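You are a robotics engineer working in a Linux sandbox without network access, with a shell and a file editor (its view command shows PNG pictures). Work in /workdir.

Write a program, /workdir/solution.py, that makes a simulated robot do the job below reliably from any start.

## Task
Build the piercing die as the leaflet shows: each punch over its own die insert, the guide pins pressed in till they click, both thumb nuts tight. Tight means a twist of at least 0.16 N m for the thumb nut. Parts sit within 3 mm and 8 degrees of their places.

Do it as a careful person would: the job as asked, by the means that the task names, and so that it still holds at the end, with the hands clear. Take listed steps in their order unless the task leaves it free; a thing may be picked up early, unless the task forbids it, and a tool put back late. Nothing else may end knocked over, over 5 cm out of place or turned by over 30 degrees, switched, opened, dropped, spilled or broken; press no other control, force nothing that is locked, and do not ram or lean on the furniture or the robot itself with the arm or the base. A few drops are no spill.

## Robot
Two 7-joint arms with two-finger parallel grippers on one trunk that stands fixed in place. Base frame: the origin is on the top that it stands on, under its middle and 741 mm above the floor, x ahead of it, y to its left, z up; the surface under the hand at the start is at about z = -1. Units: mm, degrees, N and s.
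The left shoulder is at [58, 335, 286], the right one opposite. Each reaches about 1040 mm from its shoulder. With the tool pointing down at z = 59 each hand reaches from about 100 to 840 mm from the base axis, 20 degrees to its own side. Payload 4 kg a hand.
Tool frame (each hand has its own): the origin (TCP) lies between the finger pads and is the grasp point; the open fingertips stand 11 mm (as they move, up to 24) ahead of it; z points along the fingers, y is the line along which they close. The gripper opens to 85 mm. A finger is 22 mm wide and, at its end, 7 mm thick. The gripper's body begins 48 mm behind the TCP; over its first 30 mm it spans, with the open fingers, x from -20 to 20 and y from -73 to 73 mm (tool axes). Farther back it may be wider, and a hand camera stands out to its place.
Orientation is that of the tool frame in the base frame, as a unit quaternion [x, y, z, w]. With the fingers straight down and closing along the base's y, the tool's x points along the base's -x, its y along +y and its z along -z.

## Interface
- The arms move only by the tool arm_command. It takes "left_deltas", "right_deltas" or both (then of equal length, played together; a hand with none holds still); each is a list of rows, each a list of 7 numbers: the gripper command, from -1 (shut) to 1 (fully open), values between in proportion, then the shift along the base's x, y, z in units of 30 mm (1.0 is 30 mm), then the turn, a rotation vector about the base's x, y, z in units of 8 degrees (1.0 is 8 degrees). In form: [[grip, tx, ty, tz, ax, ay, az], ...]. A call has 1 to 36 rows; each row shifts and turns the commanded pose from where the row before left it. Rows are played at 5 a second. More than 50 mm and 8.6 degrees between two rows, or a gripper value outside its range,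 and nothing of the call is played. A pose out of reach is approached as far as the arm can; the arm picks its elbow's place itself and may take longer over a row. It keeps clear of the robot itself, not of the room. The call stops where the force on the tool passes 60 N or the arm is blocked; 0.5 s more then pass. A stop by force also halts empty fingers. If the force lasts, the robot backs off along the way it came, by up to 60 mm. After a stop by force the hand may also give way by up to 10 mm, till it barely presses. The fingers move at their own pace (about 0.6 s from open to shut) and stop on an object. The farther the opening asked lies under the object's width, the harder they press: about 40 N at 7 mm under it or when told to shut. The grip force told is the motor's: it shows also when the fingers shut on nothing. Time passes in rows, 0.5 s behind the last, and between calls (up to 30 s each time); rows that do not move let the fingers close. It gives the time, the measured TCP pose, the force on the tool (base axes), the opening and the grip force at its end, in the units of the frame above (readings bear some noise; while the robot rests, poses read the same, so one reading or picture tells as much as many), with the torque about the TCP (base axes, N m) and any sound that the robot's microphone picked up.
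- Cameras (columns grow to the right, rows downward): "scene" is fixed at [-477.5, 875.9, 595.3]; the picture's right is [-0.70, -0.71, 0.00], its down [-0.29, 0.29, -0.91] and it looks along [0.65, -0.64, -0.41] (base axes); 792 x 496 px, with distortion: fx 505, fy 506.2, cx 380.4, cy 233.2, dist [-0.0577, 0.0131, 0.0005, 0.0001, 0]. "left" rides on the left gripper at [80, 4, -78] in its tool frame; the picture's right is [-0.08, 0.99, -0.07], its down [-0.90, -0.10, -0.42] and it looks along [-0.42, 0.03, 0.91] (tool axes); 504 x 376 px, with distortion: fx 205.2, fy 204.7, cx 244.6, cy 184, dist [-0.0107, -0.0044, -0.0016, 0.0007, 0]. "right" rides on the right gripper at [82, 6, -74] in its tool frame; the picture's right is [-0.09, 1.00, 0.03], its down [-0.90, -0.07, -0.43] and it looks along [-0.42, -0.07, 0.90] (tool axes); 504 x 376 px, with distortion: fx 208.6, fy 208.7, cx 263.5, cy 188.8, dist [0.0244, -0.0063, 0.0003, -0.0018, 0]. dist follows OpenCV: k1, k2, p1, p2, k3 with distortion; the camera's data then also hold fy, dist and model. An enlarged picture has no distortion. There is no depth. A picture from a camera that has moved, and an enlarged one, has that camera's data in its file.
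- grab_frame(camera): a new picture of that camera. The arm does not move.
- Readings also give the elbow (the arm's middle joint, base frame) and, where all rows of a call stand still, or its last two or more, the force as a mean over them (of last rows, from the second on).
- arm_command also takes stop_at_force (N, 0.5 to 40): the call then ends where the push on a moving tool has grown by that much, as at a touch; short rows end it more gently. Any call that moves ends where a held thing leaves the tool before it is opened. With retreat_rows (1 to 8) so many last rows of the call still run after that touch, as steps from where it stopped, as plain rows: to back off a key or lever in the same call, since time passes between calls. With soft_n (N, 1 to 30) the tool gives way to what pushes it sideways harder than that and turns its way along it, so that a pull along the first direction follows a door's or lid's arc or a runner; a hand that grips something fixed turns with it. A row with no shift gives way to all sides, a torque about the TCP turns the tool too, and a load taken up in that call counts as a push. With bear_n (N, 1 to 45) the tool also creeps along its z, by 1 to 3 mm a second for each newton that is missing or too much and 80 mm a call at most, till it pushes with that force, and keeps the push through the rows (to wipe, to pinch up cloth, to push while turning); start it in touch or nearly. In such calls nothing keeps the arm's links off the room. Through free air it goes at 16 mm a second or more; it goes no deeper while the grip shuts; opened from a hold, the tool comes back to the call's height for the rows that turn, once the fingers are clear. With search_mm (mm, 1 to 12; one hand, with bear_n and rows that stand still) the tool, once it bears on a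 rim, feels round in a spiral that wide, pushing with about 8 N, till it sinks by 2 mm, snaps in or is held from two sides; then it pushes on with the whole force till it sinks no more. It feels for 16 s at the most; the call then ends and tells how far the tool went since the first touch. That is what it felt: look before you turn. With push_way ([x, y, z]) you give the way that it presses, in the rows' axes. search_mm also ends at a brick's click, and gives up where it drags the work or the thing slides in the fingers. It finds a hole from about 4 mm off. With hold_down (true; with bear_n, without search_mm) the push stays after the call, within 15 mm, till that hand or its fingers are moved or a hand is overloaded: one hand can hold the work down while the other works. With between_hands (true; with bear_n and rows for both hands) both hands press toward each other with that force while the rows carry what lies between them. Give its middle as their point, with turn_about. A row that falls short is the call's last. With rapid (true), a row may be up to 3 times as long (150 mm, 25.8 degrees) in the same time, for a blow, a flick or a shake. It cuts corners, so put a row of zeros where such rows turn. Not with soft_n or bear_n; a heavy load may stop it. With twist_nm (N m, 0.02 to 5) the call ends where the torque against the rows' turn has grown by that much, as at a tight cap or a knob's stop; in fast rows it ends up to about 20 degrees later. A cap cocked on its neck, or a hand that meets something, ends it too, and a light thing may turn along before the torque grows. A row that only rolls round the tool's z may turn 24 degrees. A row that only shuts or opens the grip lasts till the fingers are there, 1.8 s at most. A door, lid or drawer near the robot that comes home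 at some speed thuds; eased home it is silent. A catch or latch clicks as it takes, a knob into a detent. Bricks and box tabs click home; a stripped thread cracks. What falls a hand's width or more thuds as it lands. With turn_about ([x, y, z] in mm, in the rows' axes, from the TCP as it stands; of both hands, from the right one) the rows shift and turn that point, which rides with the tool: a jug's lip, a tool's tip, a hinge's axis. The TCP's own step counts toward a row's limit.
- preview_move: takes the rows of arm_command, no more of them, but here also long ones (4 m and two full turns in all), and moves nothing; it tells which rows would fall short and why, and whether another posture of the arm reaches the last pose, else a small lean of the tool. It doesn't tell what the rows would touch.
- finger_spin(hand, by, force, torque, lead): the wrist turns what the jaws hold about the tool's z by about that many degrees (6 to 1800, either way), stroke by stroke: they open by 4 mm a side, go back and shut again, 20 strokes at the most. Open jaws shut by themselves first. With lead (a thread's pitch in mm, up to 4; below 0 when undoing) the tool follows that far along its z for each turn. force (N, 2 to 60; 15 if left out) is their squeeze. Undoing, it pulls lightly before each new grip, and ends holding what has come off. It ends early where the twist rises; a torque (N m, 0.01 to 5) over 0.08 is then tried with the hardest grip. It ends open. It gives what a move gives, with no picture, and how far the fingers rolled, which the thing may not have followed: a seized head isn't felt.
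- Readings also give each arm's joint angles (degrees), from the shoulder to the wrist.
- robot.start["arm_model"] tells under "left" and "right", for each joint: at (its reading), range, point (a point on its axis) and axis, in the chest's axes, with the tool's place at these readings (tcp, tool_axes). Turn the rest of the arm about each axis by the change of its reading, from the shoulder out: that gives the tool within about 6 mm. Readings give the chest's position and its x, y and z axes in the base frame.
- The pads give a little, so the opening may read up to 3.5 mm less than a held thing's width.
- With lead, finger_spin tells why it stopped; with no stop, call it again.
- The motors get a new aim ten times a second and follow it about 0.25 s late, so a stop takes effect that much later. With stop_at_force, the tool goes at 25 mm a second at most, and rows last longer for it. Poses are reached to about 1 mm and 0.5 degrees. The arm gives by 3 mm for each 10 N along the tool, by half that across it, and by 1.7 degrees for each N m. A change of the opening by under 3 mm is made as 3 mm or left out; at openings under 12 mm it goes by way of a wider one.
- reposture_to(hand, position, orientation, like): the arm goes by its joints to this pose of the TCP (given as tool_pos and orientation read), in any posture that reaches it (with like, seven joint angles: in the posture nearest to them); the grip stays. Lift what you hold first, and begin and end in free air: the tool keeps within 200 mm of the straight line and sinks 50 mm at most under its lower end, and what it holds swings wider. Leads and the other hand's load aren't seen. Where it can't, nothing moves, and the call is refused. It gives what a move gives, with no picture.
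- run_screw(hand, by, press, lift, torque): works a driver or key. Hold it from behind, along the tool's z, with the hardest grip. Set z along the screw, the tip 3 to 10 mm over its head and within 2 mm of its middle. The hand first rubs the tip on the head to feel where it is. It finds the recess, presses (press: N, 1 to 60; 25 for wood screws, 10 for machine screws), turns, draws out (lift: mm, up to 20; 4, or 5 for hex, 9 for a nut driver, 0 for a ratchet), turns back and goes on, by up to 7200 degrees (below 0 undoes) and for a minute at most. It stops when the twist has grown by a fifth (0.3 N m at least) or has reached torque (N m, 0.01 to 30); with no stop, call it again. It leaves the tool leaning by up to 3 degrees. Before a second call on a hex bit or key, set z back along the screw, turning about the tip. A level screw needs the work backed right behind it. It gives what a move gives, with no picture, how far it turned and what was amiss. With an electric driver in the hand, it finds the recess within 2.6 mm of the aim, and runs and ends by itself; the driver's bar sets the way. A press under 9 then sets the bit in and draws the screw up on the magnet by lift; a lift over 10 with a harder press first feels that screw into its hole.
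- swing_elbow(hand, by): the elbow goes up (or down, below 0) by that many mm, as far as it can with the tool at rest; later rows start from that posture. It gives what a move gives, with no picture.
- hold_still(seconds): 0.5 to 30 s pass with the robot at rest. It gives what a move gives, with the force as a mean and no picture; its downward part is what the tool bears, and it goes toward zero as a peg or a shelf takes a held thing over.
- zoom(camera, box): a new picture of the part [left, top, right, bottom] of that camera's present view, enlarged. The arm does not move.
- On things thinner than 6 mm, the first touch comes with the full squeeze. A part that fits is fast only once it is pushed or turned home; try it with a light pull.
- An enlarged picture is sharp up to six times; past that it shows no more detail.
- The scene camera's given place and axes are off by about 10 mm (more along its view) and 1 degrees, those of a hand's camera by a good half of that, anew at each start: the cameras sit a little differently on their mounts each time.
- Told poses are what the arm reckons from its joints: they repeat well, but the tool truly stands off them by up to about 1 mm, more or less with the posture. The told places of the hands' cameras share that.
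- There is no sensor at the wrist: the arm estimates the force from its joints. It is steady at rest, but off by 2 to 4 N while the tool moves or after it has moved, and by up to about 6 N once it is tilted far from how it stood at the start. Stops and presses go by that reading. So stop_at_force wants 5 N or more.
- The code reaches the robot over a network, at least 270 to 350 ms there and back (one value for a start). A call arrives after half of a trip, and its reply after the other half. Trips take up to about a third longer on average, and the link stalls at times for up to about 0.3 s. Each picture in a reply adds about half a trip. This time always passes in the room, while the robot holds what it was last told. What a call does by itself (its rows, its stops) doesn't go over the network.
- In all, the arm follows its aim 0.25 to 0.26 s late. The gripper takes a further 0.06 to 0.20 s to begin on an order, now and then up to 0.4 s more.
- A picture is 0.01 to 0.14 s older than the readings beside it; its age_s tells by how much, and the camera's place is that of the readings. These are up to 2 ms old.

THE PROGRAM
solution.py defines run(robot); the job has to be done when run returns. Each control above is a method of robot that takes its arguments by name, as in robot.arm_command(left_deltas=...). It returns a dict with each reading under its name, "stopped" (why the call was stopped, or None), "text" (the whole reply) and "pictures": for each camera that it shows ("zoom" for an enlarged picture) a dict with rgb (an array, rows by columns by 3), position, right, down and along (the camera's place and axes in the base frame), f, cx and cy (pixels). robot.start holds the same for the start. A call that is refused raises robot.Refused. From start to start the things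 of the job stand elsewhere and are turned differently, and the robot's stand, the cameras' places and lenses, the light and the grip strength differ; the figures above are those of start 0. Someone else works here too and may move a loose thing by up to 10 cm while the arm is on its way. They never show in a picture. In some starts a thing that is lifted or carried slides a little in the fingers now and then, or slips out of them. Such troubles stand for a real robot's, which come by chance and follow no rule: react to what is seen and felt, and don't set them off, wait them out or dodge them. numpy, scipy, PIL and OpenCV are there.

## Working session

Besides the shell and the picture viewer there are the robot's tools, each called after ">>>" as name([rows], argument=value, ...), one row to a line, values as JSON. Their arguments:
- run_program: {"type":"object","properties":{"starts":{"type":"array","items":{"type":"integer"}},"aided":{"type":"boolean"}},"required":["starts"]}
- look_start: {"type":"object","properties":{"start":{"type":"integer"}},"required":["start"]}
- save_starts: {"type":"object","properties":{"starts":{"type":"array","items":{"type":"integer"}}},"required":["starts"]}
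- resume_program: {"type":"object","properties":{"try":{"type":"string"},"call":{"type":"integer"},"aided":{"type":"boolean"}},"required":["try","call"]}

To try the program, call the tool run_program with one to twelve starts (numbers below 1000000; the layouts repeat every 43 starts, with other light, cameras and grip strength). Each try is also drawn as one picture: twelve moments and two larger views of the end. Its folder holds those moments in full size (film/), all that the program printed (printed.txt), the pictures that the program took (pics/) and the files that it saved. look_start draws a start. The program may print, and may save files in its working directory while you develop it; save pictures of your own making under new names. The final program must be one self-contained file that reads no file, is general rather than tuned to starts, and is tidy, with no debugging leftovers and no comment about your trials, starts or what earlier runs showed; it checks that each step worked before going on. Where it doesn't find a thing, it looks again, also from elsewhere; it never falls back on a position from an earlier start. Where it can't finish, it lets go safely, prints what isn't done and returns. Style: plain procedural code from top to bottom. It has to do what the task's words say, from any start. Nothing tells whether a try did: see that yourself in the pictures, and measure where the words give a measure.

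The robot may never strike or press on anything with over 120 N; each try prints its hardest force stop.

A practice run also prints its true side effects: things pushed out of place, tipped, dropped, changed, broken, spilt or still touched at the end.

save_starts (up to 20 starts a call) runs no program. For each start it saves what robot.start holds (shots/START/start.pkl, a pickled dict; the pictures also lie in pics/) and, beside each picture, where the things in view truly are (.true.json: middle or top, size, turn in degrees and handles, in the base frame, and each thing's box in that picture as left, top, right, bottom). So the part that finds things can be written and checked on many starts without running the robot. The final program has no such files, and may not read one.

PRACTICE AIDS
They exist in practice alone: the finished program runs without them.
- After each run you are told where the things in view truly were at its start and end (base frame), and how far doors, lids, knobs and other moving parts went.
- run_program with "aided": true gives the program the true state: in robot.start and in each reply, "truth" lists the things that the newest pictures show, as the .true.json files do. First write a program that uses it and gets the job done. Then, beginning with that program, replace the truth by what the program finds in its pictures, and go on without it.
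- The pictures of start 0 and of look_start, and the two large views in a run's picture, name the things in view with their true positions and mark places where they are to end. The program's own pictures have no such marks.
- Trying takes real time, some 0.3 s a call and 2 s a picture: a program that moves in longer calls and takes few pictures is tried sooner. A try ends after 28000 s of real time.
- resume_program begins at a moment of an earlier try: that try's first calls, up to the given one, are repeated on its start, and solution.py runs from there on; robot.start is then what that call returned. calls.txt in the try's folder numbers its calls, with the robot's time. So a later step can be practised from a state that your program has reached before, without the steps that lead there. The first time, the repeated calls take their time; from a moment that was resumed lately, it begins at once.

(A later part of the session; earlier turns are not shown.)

```bash
cd /workdir && wc -l src/*.py && cat src/a_head.py src/b_geom.py src/b_shapes.py src/c_robot.py
```

```text
   45 src/a_head.py
   65 src/b_geom.py
  189 src/b_shapes.py
   78 src/c_robot.py
  190 src/d_vision.py
   53 src/e_calib.py
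   48 src/f_world.py
  196 src/g_detect.py
  214 src/h_plan.py
  178 src/i_move.py
  318 src/j_task.py
 1574 total
"""Builds the piercing die of the leaflet with a two-armed robot. Units: mm, degrees, N."""
from collections import Counter
from functools import lru_cache, reduce
from itertools import product

import cv2
import numpy as np
from scipy.spatial.transform import Rotation

HANDS = ('left', 'right')
SIDE = {'left': 1, 'right': -1}
SHOULDER = {'left': np.array([60.0, 330.0, 286.0]), 'right': np.array([60.0, -330.0, 286.0])}
JOINT_SENSE = {'left': np.array([-1, 1, 1, 1, 1, 1, 1]), 'right': np.array([1, 1, -1, 1, -1, 1, -1])}
UPPER_ARM, FOREARM, HAND_LENGTH = 420.8, 314.4, 309.6
JOINT_LOW = np.array([-82, -45, -90, 14, -140, 16, -163])
JOINT_HIGH = np.array([135, 100, 90, 142, 140, 113, 163])
ARM_ERROR = np.array([0.3, 0.3, 0.3, 0.06, 0.06, 0.06])
CAMERA_ERROR = np.array([6, 6, 6, 0.6, 0.6, 0.6, 0.4])
PAD_STRIP = np.array([(11.05, 1.5, -38.4), (11.05, 6.6, -38.4), (10.8, 6.6, -4.0), (10.8, 1.5, -4.0)])
CLUTTER_HEIGHT = 85
MAP_CORNER, MAP_SIZE, MAP_CELL = np.array([-200, -1050]), np.array([1100, 2100]), 5
HUES = {'white': (0.02, -0.03), 'red': (0.85, -0.1), 'brass': (0.2, -0.6), 'blue': (-0.24, 0.28),
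        'orange': (0.48, -0.48), 'table': (-0.14, -0.14)}
COLOURS = ('black', 'white', 'red', 'brass', 'blue', 'orange')
MAY_LOOK = {'orange': ('orange', 'brass')}
SCAN_BOXES = [[20 + 152 * i, 10 + 115 * j, 180 + 152 * i, 130 + 115 * j] for i in range(3) for j in range(2)]
SCAN_BOXES.append([150, 225, 354, 376])
HOVER = 42
STUD_TOP = 89
NUT_LEAD, NUT_TORQUE = 1.25, 0.25

# The leaflet's steps: the part, where its middle belongs in the shoe's frame, and the height of what it first enters.
STEPS = [('small insert', (-39, 0, -1), 0), ('square insert', (0, 0, -1), 0), ('large insert', (40, 0, -1), 0),
         ('guide pin', (-39, -42, 3), 0), ('guide pin', (39, -42, 3), 0),
         ('spacer', (-78, 0, 8), STUD_TOP), ('spacer', (78, 0, 8), STUD_TOP),
         ('stripper plate', (0, 0, 20), STUD_TOP),
         ('spring', (-78, 0, 36.5), STUD_TOP), ('spring', (78, 0, 36.5), STUD_TOP),
         ('holder plate', (0, 0, 54), STUD_TOP),
         ('small punch', (-39, 0, 44.5), 59), ('square punch', (0, 0, 44.5), 59), ('large punch', (40, 0, 44.5), 59),
         ('collar', (-78, 0, 65.2), STUD_TOP), ('collar', (78, 0, 65.2), STUD_TOP),
         ('backing plate', (0, 0, 75.3), STUD_TOP),
         ('thumb nut', (-78, 0, 86.3), STUD_TOP), ('thumb nut', (78, 0, 86.3), STUD_TOP)]
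TRACE = []
UP = np.array([0.0, 0.0, 1.0])
STATE = {}


# ---------------------------------------------------------------- geometry

def unit(v):
    return v / (np.linalg.norm(v, axis=-1, keepdims=True) + 1e-12)


def shift(x=0.0, y=0.0, z=0.0):
    """A pure translation as a 4 x 4 pose; arrays give a stack of poses."""
    offset = np.stack(np.broadcast_arrays(x, y, z), -1)
    pose = np.tile(np.eye(4), offset.shape[:-1] + (1, 1))
    pose[..., :3, 3] = offset
    return pose


def turn(x=0.0, y=0.0, z=0.0):
    """A rotation vector in degrees as a 4 x 4 pose; arrays give a stack of poses."""
    vector = np.stack(np.broadcast_arrays(x, y, z), -1).astype(float)
    pose = np.tile(np.eye(4), (vector.size // 3, 1, 1))
    pose[:, :3, :3] = Rotation.from_rotvec(vector.reshape(-1, 3), degrees=True).as_matrix()
    return pose.reshape(vector.shape[:-1] + (4, 4))


def apply(pose, points):
    return np.asarray(points) @ np.swapaxes(pose[..., :3, :3], -1, -2) + (
        pose[:3, 3] if pose.ndim == 2 else pose[..., None, :3, 3])


def local(pose, points):
    return (np.asarray(points) - pose[:3, 3]) @ pose[:3, :3]


def nudged(pose, step):
    """The pose shifted by step[:3] and turned about its own origin by step[3:], in base axes."""
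    moved = turn(*step[3:6]) @ pose
    moved[:3, 3] = pose[:3, 3] + step[:3]
    return moved


def step_between(start, end):
    rotation = Rotation.from_matrix(end[:3, :3] @ start[:3, :3].T)
    return np.r_[end[:3, 3] - start[:3, 3], rotation.as_rotvec(degrees=True)]


def angle_between(a, b):
    return np.degrees(np.arccos(np.clip((unit(a) * unit(b)).sum(-1), -1, 1)))


def joints_for(hand, tool):
    """Elbow-up joint angles, in the right-handed sense of tool_for, that give the tool pose(s)."""
    wrist = tool[..., :3, 3] - HAND_LENGTH * tool[..., :3, 2] - SHOULDER[hand]
    reach = np.linalg.norm(wrist, axis=-1)
    elbow = np.arccos(np.clip((reach ** 2 - UPPER_ARM ** 2 - FOREARM ** 2) / (2 * UPPER_ARM * FOREARM), -1, 1))
    lean = np.arccos(wrist[..., 2] / reach) - np.arctan2(FOREARM * np.sin(elbow), UPPER_ARM + FOREARM * np.cos(elbow))
    swing = np.arctan2(wrist[..., 1], wrist[..., 0])
    m = turn(y=-np.degrees(lean + elbow)) @ turn(z=-np.degrees(swing)) @ tool @ turn(z=180)
    return np.degrees(np.stack([swing, lean, 0 * lean, elbow, np.arctan2(m[..., 1, 2], m[..., 0, 2]),
                                np.arccos(np.clip(m[..., 2, 2], -1, 1)), np.arctan2(m[..., 2, 1], -m[..., 2, 0])], -1))


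def tool_for(hand, joints):
    q = np.asarray(joints, float).T
    return (shift(*SHOULDER[hand]) @ turn(z=q[0]) @ turn(y=q[1]) @ turn(z=q[2]) @ shift(z=UPPER_ARM) @ turn(y=q[3])
            @ turn(z=q[4]) @ shift(z=FOREARM) @ turn(y=q[5]) @ turn(z=q[6] + 180) @ shift(z=HAND_LENGTH))


# ---------------------------------------------------------------- shapes

def rod(radius, z0, z1, x=0.0, y=0.0, bevels=(0, 0)):
    return bar(radius, 0.0, z0, z1, x, y, bevels)


def bar(half_x, half_y, z0, z1, x=0.0, y=0.0, bevels=(0, 0)):
    """An upright prism; bevels are the chamfers of its lower and upper rim, negative for those of a hole."""
    return (x, y, z0, z1, half_x, half_y, bevels)


def shape(colour, solids, holes=(), fold=0, flips=True):
    """The first solid is the one to grip. fold is the symmetry about z (0: round); flips: both ends are alike."""
    extent = max(np.hypot(np.hypot(abs(x) + a, abs(y) + b), max(-z0, z1)) for x, y, z0, z1, a, b, _ in solids)
    return dict(colour=colour, solids=list(solids), holes=list(holes), fold=fold, flips=flips, extent=extent,
                foot=min(solid[2] for solid in solids), top=max(solid[3] for solid in solids))


def ring(colour, radius, bore, height, bevels, countersink=0.0):
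    return shape(colour, [rod(radius, -height / 2, height / 2, bevels=bevels)],
                 [rod(bore, -height / 2, height / 2, bevels=(-countersink, -countersink))], flips=bevels[0] == bevels[1])


def pierced_plate(colour, height):
    ends = (-height / 2, height / 2)
    holes = [rod(7.4, *ends, x) for x in (-78, 40, 78)] + [rod(4.4, *ends, -39), bar(5.4, 5.4, *ends)]
    return shape(colour, [bar(95, 19, *ends)], holes, fold=1)


SHAPES = {
    'shoe': shape('grey', [bar(110, 60, -22, 0)] + [rod(7, 0, 76, x) for x in (-78, 78)]
                  + [rod(3.8, 79, 88, x) for x in (-78, 78)],
                  [rod(11.4, -12, 0, -39), bar(12.5, 12.5, -12, 0), rod(15.4, -12, 0, 40),
                   rod(4.4, -12, 0, -39, -42), rod(4.4, -12, 0, 39, -42)], fold=1),
    'parts board': shape('wood', [bar(165, 120, -12, 0), bar(75, 18, 0, 30, -69.5, -70), bar(50, 18, 0, 12, 85.5, -70)],
                         [rod(4.7, 0, 30, -124.5, -70), bar(5.8, 5.8, 0, 30, -69.5, -70), rod(7.7, 0, 30, -14.5, -70),
                          rod(4.9, 0, 12, 60.5, -70), rod(4.9, 0, 12, 110.5, -70)], fold=1),
    'plate board': shape('wood', [bar(165, 120, -12, 0)] + [bar(105, 4, 0, 8, 20, y) for y in (-60, 60)], fold=1),
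    'leaflet': shape('white', [bar(148.5, 210, -2, 0, 148.5)], fold=1),
    'leaflet foot': shape('white', [bar(98, 210, 0, 6, 96)], fold=1),
    'arm base': shape('white', [bar(53, 50, -12, 0), rod(48, 0, 360), bar(15, 32, 0, 130, -45)], fold=1),
    'post': shape('black', [rod(56, -12, 60), bar(100, 24, 80, 108, -10), bar(60, 45, 60, 108, -45),
                            bar(60, 18, 108, 900, -42)], fold=1),
    'small insert': ring('white', 11, 4.1, 22, (1.5, 0)),
    'square insert': shape('white', [bar(12, 12, -11, 11, bevels=(1.5, 0))], [bar(5.1, 5.1, -11, 11)], 4, False),
    'large insert': ring('white', 15, 7.1, 22, (1.5, 0)),
    'guide pin': shape('brass', [rod(7, -3, 13, bevels=(0, 1.01)), rod(4, -13, -3, bevels=(1.5, 0))], flips=False),
    'spacer': ring('white', 12, 7.4, 16, (0.6, 0.6), 0.6),
    'stripper plate': pierced_plate('blue', 8),
    'spring': ring('red', 13.5, 7.5, 25, (0.6, 0.6), 0.6),
    'holder plate': pierced_plate('white', 10),
    'small punch': shape('black', [rod(8, 14.5, 26.5, bevels=(0, 1)), rod(4, -26.5, 14.5, bevels=(1.5, 0))], flips=False),
    'square punch': shape('black', [bar(9, 9, 14.5, 26.5, bevels=(0, 1)), bar(5, 5, -26.5, 14.5, bevels=(1.5, 0))], fold=4, flips=False),
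    'large punch': shape('black', [rod(11, 14.5, 26.5, bevels=(0, 1)), rod(7, -26.5, 14.5, bevels=(1.5, 0))], flips=False),
    'collar': ring('brass', 11.5, 7.4, 12.3, (0.6, 0.6), 0.6),
    'backing plate': shape('orange', [bar(95, 19, -4, 4)], [rod(7.5, -4, 4, x) for x in (-78, 78)], fold=2),
    'thumb nut': shape('black', [rod(14.6, -3, 7), rod(9, -7, -3)], [rod(3.9, -7, 7)], flips=False),
}


def crossing(prism, origin, ways):
    """Distances at which rays enter and leave a prism; a miss enters after it leaves."""
    x, y, z0, z1, a, b, _ = prism
    ways = np.where(np.abs(ways) < 1e-9, 1e-9, ways)
    origin = origin - (x, y, (z0 + z1) / 2)
    middle, half = -origin / ways, np.array([a, b, (z1 - z0) / 2]) / np.abs(ways)
    if b:
        return (middle - half).max(-1), (middle + half).min(-1)
    flat = np.hypot(ways[..., 0], ways[..., 1])
    nearest = -(origin[..., 0] * ways[..., 0] + origin[..., 1] * ways[..., 1]) / flat ** 2
    room = a * a - ((origin[..., 0] * ways[..., 1] - origin[..., 1] * ways[..., 0]) / flat) ** 2
    chord = np.sign(room) * np.sqrt(np.abs(room)) / flat
    return (np.maximum(nearest - chord, (middle - half)[..., 2]), np.minimum(nearest + chord, (middle + half)[..., 2]))


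def first_hit(body, origin, ways):
    """Distance along each ray (base frame) to the body, infinite for a miss."""
    form = SHAPES[body['kind']]
    origin, ways = local(body['pose'], origin), ways @ body['pose'][:3, :3]
    holes = [crossing(hole, origin, ways) for hole in form['holes']]
    best = np.inf
    for solid in form['solids']:
        enter, leave = crossing(solid, origin, ways)
        for hole_enter, hole_leave in holes:
            enter = np.where((hole_enter <= enter + 1e-3) & (hole_leave > enter), hole_leave, enter)
        best = np.where((leave > enter + 0.05) & (enter > 0), np.minimum(best, enter), best)
    return best


def distance_to(body, points):
    """Distance of each point (base frame) from a body, its holes counted as solid."""
    px, py, pz = np.moveaxis(local(body['pose'], points), -1, 0)
    best = np.inf
    for x, y, z0, z1, a, b, _ in SHAPES[body['kind']]['solids']:
        dx, dy = np.abs(px - x), np.abs(py - y)
        side = np.hypot(np.maximum(dx - a, 0), np.maximum(dy - b, 0)) if b else np.maximum(np.hypot(dx, dy) - a, 0)
        best = np.minimum(best, np.hypot(side, pz - np.clip(pz, z0, z1)))
    return best


@lru_cache(None)
def fixed_edges(kind, spacing, distant):
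    """Points and directions along the rims and corners of a shape, and the axis points of its rods.

    Small chamfers do not show from a distance.
    """
    points, ways, axes = [], [], [np.zeros((0, 4))]
    for prism in SHAPES[kind]['solids'] + SHAPES[kind]['holes']:
        x, y, z0, z1, a, b, bevels = prism
        lower, upper = (0 if distant and bevel <= 1 else bevel for bevel in bevels)
        rims = {(lower, z0), (0, z0 + abs(lower)), (0, z1 - abs(upper)), (upper, z1)}
        levels = z0 + lower + (z1 - upper - z0 - lower) * fractions(z1 - z0, spacing)
        if b:
            corners = np.array([(a, b, 0), (-a, b, 0), (-a, -b, 0), (a, -b, 0)]) + (x, y, 0)
            for corner, side in zip(corners, np.roll(corners, -1, 0) - corners):
                level = [corner + t * side + inset * np.cross(UP, unit(side)) + z * UP
                         for t in fractions(np.linalg.norm(side), spacing) for inset, z in rims]
                points += level + [corner + z * UP for z in levels]
                ways += [unit(side)] * len(level) + [UP] * len(levels)
            continue
        angles = 2 * np.pi * fractions(2 * np.pi * a, min(spacing, a))
        for inset, z in rims:
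            points += [(x + (a - inset) * np.cos(t), y + (a - inset) * np.sin(t), z) for t in angles]
            ways += [(-np.sin(t), np.cos(t), 0) for t in angles]
        if prism in SHAPES[kind]['solids']:
            axes.append([(x, y, z, a) for z in levels])
    return np.array(points), np.array(ways), np.vstack(axes)


def fractions(length, spacing):
    count = max(1, round(length / spacing))
    return (np.arange(count) + 0.5) / count


def outline(body, eye, spacing, others=()):
    """Points and directions (base frame) of those edges of a body that can be seen from the eye."""
    points, ways, axes = fixed_edges(body['kind'], spacing, np.linalg.norm(local(body['pose'], eye)) > 250)
    toward = local(body['pose'], eye)[:2] - axes[:, :2]
    angle = np.arctan2(toward[:, 1], toward[:, 0]) + np.array([[-1], [1]]) * np.arccos(
        np.minimum(1, axes[:, 3] / (np.linalg.norm(toward, axis=1) + 1e-9)))
    flanks = (axes[:, :3] + axes[:, 3:] * np.stack([np.cos(angle), np.sin(angle), 0 * angle], -1)).reshape(-1, 3)
    points = apply(body['pose'], np.vstack([points, flanks]))
    ways = np.vstack([ways, np.tile(UP, (len(flanks), 1))]) @ body['pose'][:3, :3].T
    distance = np.linalg.norm(points - eye, axis=1)
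    rays = (points - eye) / distance[:, None]
    seen = first_hit(body, eye, rays) > distance - 0.1
    for other in others:
        seen &= first_hit(other, eye, rays) > distance - 3
    return points[seen], ways[seen]


@lru_cache(None)
def prism_points(prism):
    x, y, z0, z1, a, b, _ = prism
    if b:
        return box_points((x - a, y - b, z0), (x + a, y + b, z1), max(7, b / 3, (z1 - z0) / 20))
    return np.array([(x + a * np.cos(t), y + a * np.sin(t), z) for t in np.radians(np.arange(0, 360, 15))
                     for z in np.linspace(z0, z1, 3 + int((z1 - z0) / 20))])


@lru_cache(None)
def skin(kind):
    """Points all over the outside of a shape."""
    return np.vstack([prism_points(solid) for solid in SHAPES[kind]['solids']])


def box_points(low, high, spacing):
    """A lattice on the faces of a box."""
    ticks = [np.linspace(a, b, int(abs(b - a) / spacing) + 2) for a, b in zip(low, high)]
    points = np.stack(np.meshgrid(*ticks), -1).reshape(-1, 3)
    return points[(np.isclose(points, low) | np.isclose(points, high)).any(1)]


def fingertip(width):
    """How far the fingertips stand ahead of the TCP at an opening."""
    return np.sqrt(57.15 ** 2 - (width / 2 - 5.8) ** 2) - 32.6


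def finger_boxes(width):
    """Opposite corners, in the tool frame, of the boxes that make up both fingers."""
    y, z = width / 2, fingertip(width)
    boxes = np.array([[(-11.2, y, z - 40), (11.2, y + 7, z)],
                      [(-7.5, y + 7, z - 42), (7.5, y + 14.5, z - 8)],
                      [(-13.5, y, z - 60), (13.5, y + 26, z - 38)],
                      [(-19.5, y, -50), (19.5, y + 15, z - 39)],
                      [(-19.5, 0, -90), (19.5, 63 + width / 8.5, -48)]])
    return np.vstack([boxes, boxes * (1, -1, 1)])


# ---------------------------------------------------------------- moving the arms

def call(control, **arguments):
    """Uses one of the robot's controls and keeps its readings."""
    reply = getattr(STATE['robot'], control)(**arguments)
    STATE['readings'].update(reply)
    return reply


def tool_pose(hand):
    pose = shift(*STATE['readings'][hand + '_tool_pos'])
    pose[:3, :3] = Rotation.from_quat(STATE['readings'][hand + '_orientation']).as_matrix()
    return pose


def opening(hand):
    return STATE['readings'][hand + '_gripper_width']


def play(hand, steps, **options):
    """Plays steps of six numbers (mm and degrees, base axes), keeps track of the commanded pose and gives the reply."""
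    grip = float(np.clip(STATE['grip'][hand] / 42.5 - 1, -1, 1))
    rows = [[grip] + (np.asarray(step) / (30, 30, 30, 8, 8, 8)).tolist() for step in steps]
    for first in range(0, len(rows), 36):
        reply = call('arm_command', **{hand + '_deltas': rows[first:first + 36]}, **options)
        if reply['stopped'] or 'out of reach' in reply['text'] or 'bear_n' in options:
            STATE['aim'][hand] = tool_pose(hand)
            return reply
    STATE['aim'][hand] = reduce(nudged, steps, STATE['aim'][hand])
    return reply


def follow(hand, poses, stride=40.0, rest=0, **options):
    """Takes the tool through the poses in straight lines, then rests for some rows."""
    steps = []
    for start, end in zip([STATE['aim'][hand], *poses], poses):
        step = step_between(start, end)
        count = int(max(np.linalg.norm(step[:3]) / stride, np.linalg.norm(step[3:]) / 8.4)) + 1
        steps += [step / count] * count
    return play(hand, steps + [np.zeros(6)] * rest, **options)


def feel(hand, goal, force, stride=2.0):
    """Goes straight toward the goal until the tool is stopped twice at the same place."""
    for attempt in range(5):
        start, before = STATE['aim'][hand], tool_pose(hand)[:3, 3]
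        step = step_between(start, goal)
        if "row's line" not in (follow(hand, [goal], stride, stop_at_force=force)['stopped'] or ''):
            break
        share = (tool_pose(hand) - start)[:3, 3] @ step[:3] / (step[:3] @ step[:3] + 1e-9)
        STATE['aim'][hand] = nudged(start, np.clip(share, 0, 1) * step)
        if attempt and np.linalg.norm(tool_pose(hand)[:3, 3] - before) < 1:
            break


def rise(hand, height):
    """Draws the tool straight up, slowly at first."""
    follow(hand, shift(z=[min(height, 3), min(height, 10), height]) @ STATE['aim'][hand], stride=15)


def set_grip(hand, width):
    STATE['grip'][hand] = width
    return play(hand, [np.zeros(6)] * 2)


def reposture(hand, pose):
    """Goes to the pose by the joints, into the elbow-up posture."""
    reply = call('reposture_to', hand=hand, position=pose[:3, 3].tolist(),
                 orientation=Rotation.from_matrix(pose[:3, :3]).as_quat().tolist(),
                 like=(joints_for(hand, pose) * JOINT_SENSE[hand]).tolist())
    STATE['aim'][hand] = pose if is_at(hand, pose) and not reply['stopped'] else tool_pose(hand)


def pointing(position, heading, tilt=0.0):
    """Tool pose with the camera on the side of the heading and the fingers tilted from plumb toward it."""
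    return shift(*position) @ turn(z=heading) @ turn(x=180) @ turn(y=tilt)
```

```bash
cd /workdir && cat src/i_move.py src/j_task.py
```

```text
# ---------------------------------------------------------------- getting about and looking

def is_at(hand, pose):
    return np.abs(step_between(tool_pose(hand), pose)).max() < 3


def travel(hand, goal):
    """Takes the tool through free air to the goal; the other arm first gets out of the way."""
    if STATE['busy'] not in (hand, None):
        park()
    STATE['busy'] = hand
    if np.abs(step_between(tool_pose(hand), goal) * (1, 1, 0, 1, 1, 1)).max() > 8:
        first, *others = plan_route(hand, goal)
        if not is_at(hand, first):
            follow(hand, [first])
        for pose in others:
            try:
                reposture(hand, pose)
            except STATE['robot'].Refused:
                follow(hand, swing(hand, tool_pose(hand), pose)[1:])
            if not is_at(hand, pose):
                return False
    if not is_at(hand, goal):
        follow(hand, [goal], stride=25)
    return is_at(hand, goal)


def park():
    hand = STATE['busy']
    if hand and not any(travel(hand, neutral(hand, 60 * SIDE[hand])) for _ in range(3)):
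        raise RuntimeError(f'the {hand} arm could not get out of the way')
    STATE['busy'] = None


def zoomed(hand, box, fingers=False):
    return make_view(hand, call('zoom', camera=hand, box=box)['pictures']['zoom'], opening(hand), fingers)


def look(hand, points, margin, fingers=False):
    """An enlarged view that holds the points and a margin (mm) around them."""
    camera = STATE['cameras'][hand]
    points = np.reshape(points, (-1, 1, 3)) + margin * np.vstack([np.eye(3), -np.eye(3)])
    pixels = np.clip(project(dict(camera, pose=tool_pose(hand) @ camera['mount']), points.reshape(-1, 3)), 0, (504, 376))
    half = np.maximum(np.ptp(pixels, axis=0) / 2, (42, 32))
    middle = np.clip((pixels.min(0) + pixels.max(0)) / 2, half, (504, 376) - half)
    return zoomed(hand, np.round(np.r_[middle - half, middle + half]).astype(int).tolist(), fingers)


def look_at(hand, body, margin):
    return look(hand, apply(body['pose'], skin(body['kind'])), margin)


def scan(x, y, height=400, hands=HANDS):
    """Views of the table (one, or none if no hand gets there) from about over a point."""
    options = []
    for hand, ahead, tilt in product(hands, (0, 60, -60, 120), (0, 12)):
        headings = np.arange(-90, 91, 15)
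        tools = shift(x + ahead, y, STATE['table'] + height) @ turn(z=headings) @ pointing((0, 0, 0), 0, tilt) @ shift(-80, 0, 78)
        costs = strain(hand, tools) + np.abs(headings) / 90 + abs(ahead) / 40 - tilt / 20 + 2 * (y * SIDE[hand] < 0)
        options += [(cost, hand, tool) for cost, tool in zip(costs, tools) if np.isfinite(cost)]
    for _, hand, tool in sorted(options, key=lambda option: option[0]):
        if crowding(tool[None], hand_hull(85), boxed(scene()), 30)[0] < 1:
            return [stitch([zoomed(hand, box) for box in SCAN_BOXES])] if travel(hand, tool) else []
    return []


# ---------------------------------------------------------------- getting to know the workplace

def heading_of(pose):
    return np.degrees(np.arctan2(pose[1, 0], pose[0, 0]))


def find_fixture(kind, views, centre, reach, yaws, lifts=(0,), lean=0):
    """The best fit of a large thing, looked for around a centre."""
    views = sorted(views, key=lambda view: abs(place_of(view)[1] - centre[1]))[:6]
    guesses = [dict(kind=kind, pose=shift(*centre) @ turn(z=yaw) @ turn(y=-lean)) for yaw in yaws]
    slack = (30, 30, 5, 1, 5, 20) if lean else (30, 30, 5, 0.01, 0.01, 20)
    fits = [fit(guess, views, (8, 6, 4, 3, 2, 1.5), slack=slack) for guess in search(guesses, views, reach, 6, lifts)[:3]]
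    return max(fits, key=lambda body: body['match'] * body['length'])


def find_shoe(hand):
    """Finds the shoe roughly, with a camera that is not calibrated yet, and the leaflet behind it."""
    views, best = [], dict(match=0)
    for x, y in product((350, 250), (150, -100, 330, -250)):
        for view in scan(x, y, hands=[hand]):
            views.append(view)
            shoe = find_fixture('shoe', [view], (310, y, 20), (150, 200), range(0, 360, 5), (-18, 0, 18))
            best = max(best, dict(shoe, match=shoe['match'] * min(1, shoe['length'] / 1100)), key=lambda b: b['match'])
        if best['match'] > 0.55 and len(views) > 1:
            STATE.update(shoe=best, table=place_of(best)[2] - 22)
            STATE['fixtures'] = find_leaflet(views)
            return
    raise RuntimeError('the die shoe was not found')


def find_leaflet(views):
    centre = (520, place_of(STATE['shoe'])[1], STATE['table'] + 7)
    leaflet = find_fixture('leaflet', views, centre, (110, 180), np.arange(-20, 21, 2.5), lean=60)
    foot = shift(*place_of(leaflet)[:2], STATE['table']) @ turn(z=heading_of(leaflet['pose']))
    return [leaflet, dict(kind='leaflet foot', pose=foot)]


def calibration_poses(hand):
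    """Five poses from which the shoe is seen, turned against each other as far as is comfortable."""
    tools = np.array([pointing(place_of(STATE['shoe']), heading, tilt) @ shift(-20, 0, -180)
                      for heading in range(0, 360, 15) for tilt in (-15, 0, 15, 28)])
    costs = strain(hand, tools) + crowding(tools, hand_hull(85), boxed(scene()), 50)
    chosen = [costs.argmin()]
    while len(chosen) < 5:
        differences = (tools[:, None] - tools[chosen])[..., :3, :3] * (1, 1, 3)
        chosen.append((3 * np.linalg.norm(differences, axis=(2, 3)).min(1) - costs).argmax())
    return sorted(tools[chosen], key=lambda tool: joints_for(hand, tool)[6])


def calibrate(hand):
    """Finds how the hand's camera really sits, from views of the shoe and of the finger pads."""
    shoe, views, fits = STATE['shoe'], [], []
    for tool in calibration_poses(hand):
        travel(hand, tool)
        views.append(look_at(hand, shoe, 35))
        for half_turn in (0, 180):
            guesses = [dict(shoe, pose=shoe['pose'] @ turn(z=half_turn + yaw)) for yaw in (-3, 0, 3)]
            guess = search(guesses, views[-1:], (44, 44), 4, np.arange(-32, 33, 8))[0]
            fits.append(fit(guess, views[-1:], (6, 4, 3, 2, 1.5, 1), slack=(20, 20, 20, 2, 2, 5)))
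    shoes = max(fits[::2], fits[1::2], key=lambda shoes: sum(body['match'] for body in shoes))
    good = [k for k, body in enumerate(shoes) if body['match'] > 0.75 * max(other['match'] for other in shoes)]
    views, shoes = [views[k] for k in good], [shoes[k] for k in good]
    adjust_camera(hand, views, shoes, [], (1.5, 1, 1))
    pad_views = []
    for width in (85, 24):
        set_grip(hand, width)
        pad_views.append(look(hand, apply(tool_pose(hand), pad_edges(width)[0]), 8, fingers=True))
    pose, match = adjust_camera(hand, views, shoes, pad_views, (2, 1.5, 1, 0.7, 0.5))
    top = apply(pose, [[(x, y, 0) for x in range(-100, 101, 20) for y in (-50, -28, 28, 50)]])
    pixels = np.vstack([sample(view, top)[0] for view in views])
    STATE['cameras'][hand]['grey'] = np.median(brightness(pixels[pixels[:, 3] == 255]), 0)
    STATE.update(shoe=dict(shoe, pose=shift(*pose[:3, 3]) @ turn(z=heading_of(pose))), table=pose[2, 3] - 22)
    return len(views) > 2 and match > 0.3


def survey(hands=HANDS, xs=(210, 430), first=470):
    """Views of the whole table, or of the side of one hand."""
    rows = [y for y in place_of(STATE['shoe'])[1] + np.arange(first, -620, -200) if HANDS[int(y < 0)] in hands]
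    return [view for k, y in enumerate(rows) for x in xs[::(-1) ** k] for view in scan(x, y, hands=hands)]


def missing_kinds():
    return list((Counter(kind for kind, _, _ in STEPS) - Counter(part['kind'] for part in STATE['loose'] + STATE['built'])).elements())


def find_all_parts(views):
    y = place_of(STATE['shoe'])[1]
    return find_parts(views, missing_kinds(), (20, y - 720), (680, y + 660))


def explore():
    """Calibrates both cameras and finds the shoe, the boards, the leaflet and the parts."""
    for hand in HANDS:
        follow(hand, [raised(tool_pose(hand), 330)])
    for hand in sorted(HANDS, key=lambda hand: -SIDE[hand] * tool_pose(hand)[1, 3]):
        STATE['busy'] = hand
        park()
    find_shoe('left')
    views = []
    for hand in HANDS:
        if not calibrate(hand):
            find_shoe(hand)
            if not calibrate(hand):
                raise RuntimeError(f'the {hand} camera could not be calibrated')
        views += survey([hand])
    y, z = place_of(STATE['shoe'])[1], STATE['table'] + 12
    STATE['fixtures'] = [find_fixture(kind, views, (370, y + offset, z), (150, 180), range(-30, 31, 3))
                         for kind, offset in (('parts board', 350), ('plate board', -350))] + find_leaflet(views)
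    map_clutter(views)
    STATE['leads'] = find_all_parts(views)


# ---------------------------------------------------------------- handling one part

def drop_stale(views):
    """Forgets the loose parts that the views no longer show where they were."""
    for part in list(STATE['loose']):
        forget(part)
        seen = refine(part, views, near(scene(), place_of(part), 70))
        if seen['length'] < 150 or seen['match'] > 0.45:
            STATE['loose'].append(part)


def seek(kind):
    """Looks for a missing part: closely where there are leads, then over the whole table, twice over."""
    for xs, first in (((210, 430), 470), ((150, 330, 500), 590), ((), 0)):
        for x, y, _ in STATE['leads'][:3]:
            if kind in missing_kinds():
                views = [view for dx, dy in ((60, 70), (-40, 0), (60, -70)) for view in scan(x + dx, y + dy, 320)]
                drop_stale(views)
                locate_shoe(views)
                find_parts(views, missing_kinds(), (max(x - 180, -30), y - 220), (x + 180, y + 220))
        STATE['leads'] = []
        if kind not in missing_kinds() or not xs:
            break
        views = survey(xs=xs, first=first)
        drop_stale(views)
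        locate_shoe(views)
        STATE['leads'] = find_all_parts(views)


def locate_shoe(views, hiding=()):
    """Brings the shoe's place up to date; tells whether the views show it."""
    shoe, slack = STATE['shoe'], (5, 5, 1, 0.01, 0.01, 3)
    seen = fit(shoe, views, (3, 2, 1.5, 1, 0.7), die()[1:] + list(hiding), slack)
    if seen['length'] > 300 and seen['match'] < 0.45:
        guesses = [dict(shoe, pose=shoe['pose'] @ turn(z=yaw)) for yaw in range(-45, 46, 3)]
        for guess in search(guesses, views[:4], (120, 120), 4)[:2]:
            riders = [moved(guess['pose'], part) for part in STATE['built']]
            other = fit(guess, views, (5, 3, 2, 1.5, 1, 0.7), riders + list(hiding), slack)
            seen = max(seen, other, key=lambda body: body['match'])
    if seen['length'] < 300 or seen['match'] < 0.35:
        return False
    STATE['shoe'] = seen
    return True


def recheck(part, views):
    """Brings a loose part's pose up to date; one that is gone is forgotten, and leaves a lead."""
    others = near(scene(part), place_of(part), 70)
    seen = refine(part, views, others, (2.5, 1.5, 1, 0.6, 0.4))
    if seen['match'] < 0.5:
        guess = search([part], views[:1], (12, 12), 1)[0]
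        seen = max(seen, refine(guess, views, others, (1.5, 1, 0.6, 0.4)), key=lambda body: body['match'])
    if not SHAPES[part['kind']]['flips']:
        other_way = refine(dict(seen, pose=seen['pose'] @ turn(x=180)), views, others, (2.5, 1.5, 1, 0.6, 0.4))
        seen = max(seen, other_way, key=lambda body: body['match'] + 0.02 * body['pose'][2, 2] + 0.02 * (body is seen))
    if seen['match'] > 0.35:
        part.update(seen)
        return True
    forget(part)
    STATE['leads'].insert(0, place_of(part))
    return False


def holding(hand):
    return bool(STATE['held']) and abs(opening(hand) - STATE['held']['width']) < 5


def let_go(hand):
    """Opens a little and draws straight up."""
    set_grip(hand, min(85, opening(hand) + 8))
    rise(hand, HOVER)
    STATE['held'] = None


def pick_up(part, target):
    """Takes hold of a part so that it can go to the target. Returns the plan for that, or None."""
    views = []
    for _ in range(4):
        plan = plan_move(part['kind'], access_here(part), target)
        if not plan:
            return None
        hand, tool = plan['hand'], plan['source'] @ plan['grip']
        above = shift(z=HOVER) @ tool
        if views and np.abs(step_between(tool_pose(hand), above)).max() < 8:
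            break
        if not travel(hand, above):
            return None
        set_grip(hand, min(85, plan['width'] + 30))
        views = [look_at(hand, part, 14)]
        if not recheck(part, views):
            return None
    else:
        return None
    part['pose'], STATE['grip'][hand] = plan['source'], plan['width'] + plan['gap']
    follow(hand, [shift(z=22) @ tool], stride=10, rest=1)
    feel(hand, tool, 8, stride=3)
    if not recheck(part, views + [look_at(hand, part, 8)]) or not is_at(hand, tool):
        follow(hand, [above], stride=20)
        return None
    follow(hand, [shift(*(part['pose'] - plan['source'])[:2, 3]) @ tool])
    set_grip(hand, 0)
    nominal = np.linalg.inv(plan['grip'])
    offset = step_between(nominal, np.linalg.inv(tool_pose(hand)) @ part['pose']) * (1, 0, 1, 0, 1, 0)
    STATE['held'] = dict(kind=part['kind'], width=plan['width'], pose=nudged(nominal, offset), taken=nudged(nominal, offset))
    STATE['leads'] = [place_of(part)]
    forget(part)
    if not holding(hand):
        let_go(hand)
        return None
    rise(hand, HOVER)
    return plan


def in_hand(hand):
    return moved(tool_pose(hand), STATE['held'])


def check_grip(hand):
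    """Looks how the part sits between the fingers, where it may have slid. Tells whether it is still there."""
    if not holding(hand):
        return False
    held = STATE['held']
    view = moved(np.linalg.inv(tool_pose(hand)), look_at(hand, in_hand(hand), 10))
    firm = fit(dict(held, pose=held['taken']), [view], (1, 0.6, 0.4, 0.3), slack=(0.6, 0.3, 0.3, 0.2, 0.5, 0.3))
    starts = [nudged(held['pose'], np.array([x, 0, z, 0, 0, 0])) for x, z in ((0, 0), (-4, 0), (4, 0), (0, 5))]
    slid = max((fit(dict(held, pose=pose), [view], (4, 3, 2, 1.5, 1, 0.6, 0.4, 0.3), slack=(8, 0.3, 8, 0.2, 20, 0.3))
                for pose in starts), key=lambda body: body['match'])
    STATE['held'] = dict(slid, taken=slid['pose']) if slid['match'] > firm['match'] + 0.1 else firm
    return holding(hand)


def tool_to_put(target):
    """The tool pose that brings the held part to the target."""
    return target @ np.linalg.inv(STATE['held']['pose'])


def lose(hand):
    """Notes that the part has left the fingers."""
    STATE['leads'].insert(0, place_of(in_hand(hand)))
    let_go(hand)


def put_down(hand, target):
    """Sets the held part down at a resting pose."""
    if not (travel(hand, shift(z=HOVER) @ tool_to_put(target)) and check_grip(hand)) and not holding(hand):
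        return lose(hand)
    travel(hand, shift(z=15) @ tool_to_put(target))
    feel(hand, shift(z=-2) @ tool_to_put(target), 6)
    STATE['loose'].append(in_hand(hand))
    return let_go(hand)


def set_aside(part, seat=None):
    """Moves a part to a free spot; tells whether there was a way to try."""
    spot = access_to_spot(part, seat)
    plan = spot and pick_up(part, spot)
    if plan:
        put_down(plan['hand'], plan['target'])
    return bool(spot)


# ---------------------------------------------------------------- building

def look_at_shoe(hand):
    return locate_shoe([look_at(hand, STATE['shoe'], 20)], [in_hand(hand)] if STATE['held'] else [])


def height_over(hand, target):
    return place_of(in_hand(hand))[2] - (STATE['shoe']['pose'] @ target)[2, 3]


def line_up(hand, target, lift):
    """Brings the held part straight over its target (shoe frame), by sight."""
    for extra in (25, 6, 6, 6):
        goal = shift(z=lift + extra) @ tool_to_put(STATE['shoe']['pose'] @ target)
        if not (travel(hand, goal) and check_grip(hand) and look_at_shoe(hand)):
            return False
        goal = shift(z=lift + extra) @ tool_to_put(STATE['shoe']['pose'] @ target)
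        if extra < 10 and is_at(hand, goal):
            follow(hand, [shift(z=-2) @ goal])
            return True
    return False


def lower(hand, target, enough):
    """Lowers the held part to its target, or to less than enough over it, feeling for the way where it is held up."""
    for search_mm in (1.5, 3, 0):
        feel(hand, shift(z=-1 - height_over(hand, target)) @ STATE['aim'][hand], 9)
        if not holding(hand) or height_over(hand, target) < enough or not search_mm:
            break
        play(hand, [np.zeros(6)] * 2, bear_n=10, search_mm=search_mm, push_way=[0, 0, -1])


def seen_in_place(step, highest):
    """The part of a step as the busy hand sees it on its place or up to a height over it (shoe frame), or None."""
    hand = STATE['busy']
    look_at_shoe(hand)
    part = dict(kind=step[0], pose=STATE['shoe']['pose'] @ shift(*step[1]))
    guesses = [moved(shift(z=lift), part) for lift in np.arange(0, max(highest, 0) + 3, 2.5)]
    views = [look(hand, [apply(guess['pose'], skin(step[0])) for guess in guesses], 8)]
    best = max((fit(guess, views, (1.5, 1, 0.6, 0.4), die(), (0.15, 0.15, 3, 1.5, 1.5, 1.5)) for guess in guesses),
               key=lambda body: body['match'])
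    return moved(np.linalg.inv(STATE['shoe']['pose']), best) if best['match'] > 0.4 else None


def press(part, force):
    """Presses on a part (shoe frame) with the flat of the shut fingertips, toward its high side if it is cocked."""
    form = SHAPES[part['kind']]
    uphill = np.clip(30 * part['pose'][2, :2], -1, 1) * np.maximum(skin(part['kind'])[:, :2].max(0) - 8, 0) * 0.6
    top = apply(STATE['shoe']['pose'] @ part['pose'], np.r_[uphill, form['top']])
    tools = np.array([pointing(top + fingertip(0) * UP, heading) for heading in range(0, 360, 15)])
    (cost, index), hand = min((roomiest(hand, shift(z=-4) @ tools, turning(hand, tools) + 2 * (hand != STATE['busy']),
                                        hand_hull(0), boxed(scene())), hand) for hand in HANDS)
    tool = np.linalg.inv(STATE['shoe']['pose']) @ tools[index]
    if np.isinf(cost) or not travel(hand, shift(z=HOVER) @ tools[index]):
        return
    look_at_shoe(hand)
    set_grip(hand, 0)
    tool = STATE['shoe']['pose'] @ tool
    if travel(hand, shift(z=6) @ tool):
        feel(hand, shift(z=-3) @ tool, 7, stride=1.5)
        play(hand, [np.zeros(6)] * 6, bear_n=force / 2)
        play(hand, [np.zeros(6)] * 10, bear_n=force)
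    rise(hand, 25)
    set_grip(hand, 60)


def screw_on(hand, target):
    """Sets the held nut on its stud and turns it tight."""
    feel(hand, shift(z=-10) @ STATE['aim'][hand], 6, stride=1.2)
    for _ in range(4):
        reply = call('finger_spin', hand=hand, by=1800, lead=NUT_LEAD, torque=NUT_TORQUE)
        STATE['aim'][hand], STATE['grip'][hand] = tool_pose(hand), opening(hand)
        if reply['stopped']:
            break


def fit_part(part, step, seat):
    """One try at putting a loose part in its place; tells whether it is there now."""
    kind, place, entry = step
    plan = pick_up(part, seat)
    if not plan:
        return False
    hand, target = plan['hand'], np.linalg.inv(STATE['shoe']['pose']) @ plan['target']
    lift = entry - SHAPES[kind]['foot'] - target[2, 3]
    guided = max(2, lift - (20 if entry else 3.5))
    for _ in range(3):
        if line_up(hand, target, lift):
            if kind == 'thumb nut':
                screw_on(hand, target)
                break
            lower(hand, target, 2 if entry else guided)
        if not holding(hand):
            lose(hand)
            return False
        if height_over(hand, target) < guided:
            break
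        rise(hand, max(0, lift + 10 - height_over(hand, target)))
    else:
        put_down(hand, plan['source'])
        return False
    highest = height_over(hand, shift(*place))
    lose(hand)
    seen = seen_in_place(step, highest)
    for force in (12, 20) if entry else (35, 45, 45):
        if seen and (place_of(seen)[2] > place[2] + 1 or (kind == 'guide pin' and force < 45)) and abs(place[0]) < 70:
            press(seen, force)
            seen = seen_in_place(step, highest)
    if seen and abs(place_of(seen)[2] - place[2]) > 1.5:
        STATE['loose'].append(moved(STATE['shoe']['pose'], seen))
        return False
    return bool(seen)


def do_step(step):
    """Keeps at one step of the leaflet until its part is in place."""
    kind = step[0]
    for _ in range(10):
        if kind in missing_kinds():
            seek(kind)
        parts = [part for part in STATE['loose'] if part['kind'] == kind]
        if not parts:
            raise RuntimeError(f'no {kind} was found')
        part = min(parts, key=lambda part: distance_to(STATE['shoe'], place_of(part)))
        seat = access_to_seat(part, step)
        if plan_move(kind, access_here(part), seat):
            if fit_part(part, step, seat):
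                STATE['built'].append(dict(kind=kind, pose=shift(*step[1])))
                return
        elif not set_aside(part, seat):
            neighbours = sorted(near(STATE['loose'], place_of(part), 60), key=lambda other: distance_to(other, place_of(part)))
            if not any(set_aside(other) for other in neighbours[1:]):
                raise RuntimeError(f'the {kind} cannot be gripped where it is')
    raise RuntimeError(f'the {kind} would not go into its place')


def run(robot):
    cv2.setNumThreads(1)
    STATE.update(robot=robot, readings=dict(robot.start), grip=dict.fromkeys(HANDS, 85), cameras={}, busy=None, held=None,
                 table=0.0, shoe=None, fixtures=[], loose=[], built=[], leads=[],
                 clutter=np.full(MAP_SIZE // MAP_CELL, np.inf))
    STATE['robot parts'] = [dict(kind='post', pose=shift())]
    STATE['aim'] = {hand: tool_pose(hand) for hand in HANDS}
    for hand in HANDS:
        picture = robot.start['pictures'][hand]
        told = np.linalg.inv(tool_pose(hand)) @ camera_pose(picture)
        STATE['cameras'][hand] = dict(told=told, mount=told, scale=1.0, f=picture['f'], centre=(picture['cx'], picture['cy']))
        STATE['robot parts'].append(dict(kind='arm base', pose=shift(*SHOULDER[hand][:2])))
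    try:
        explore()
        for step in STEPS:
            do_step(step)
        park()
        print('The die is built.')
    except (RuntimeError, robot.Refused) as trouble:
        print(f'Stopped: {trouble}. Not fitted:', ', '.join(kind for kind, _, _ in STEPS[len(STATE['built']):]))
```

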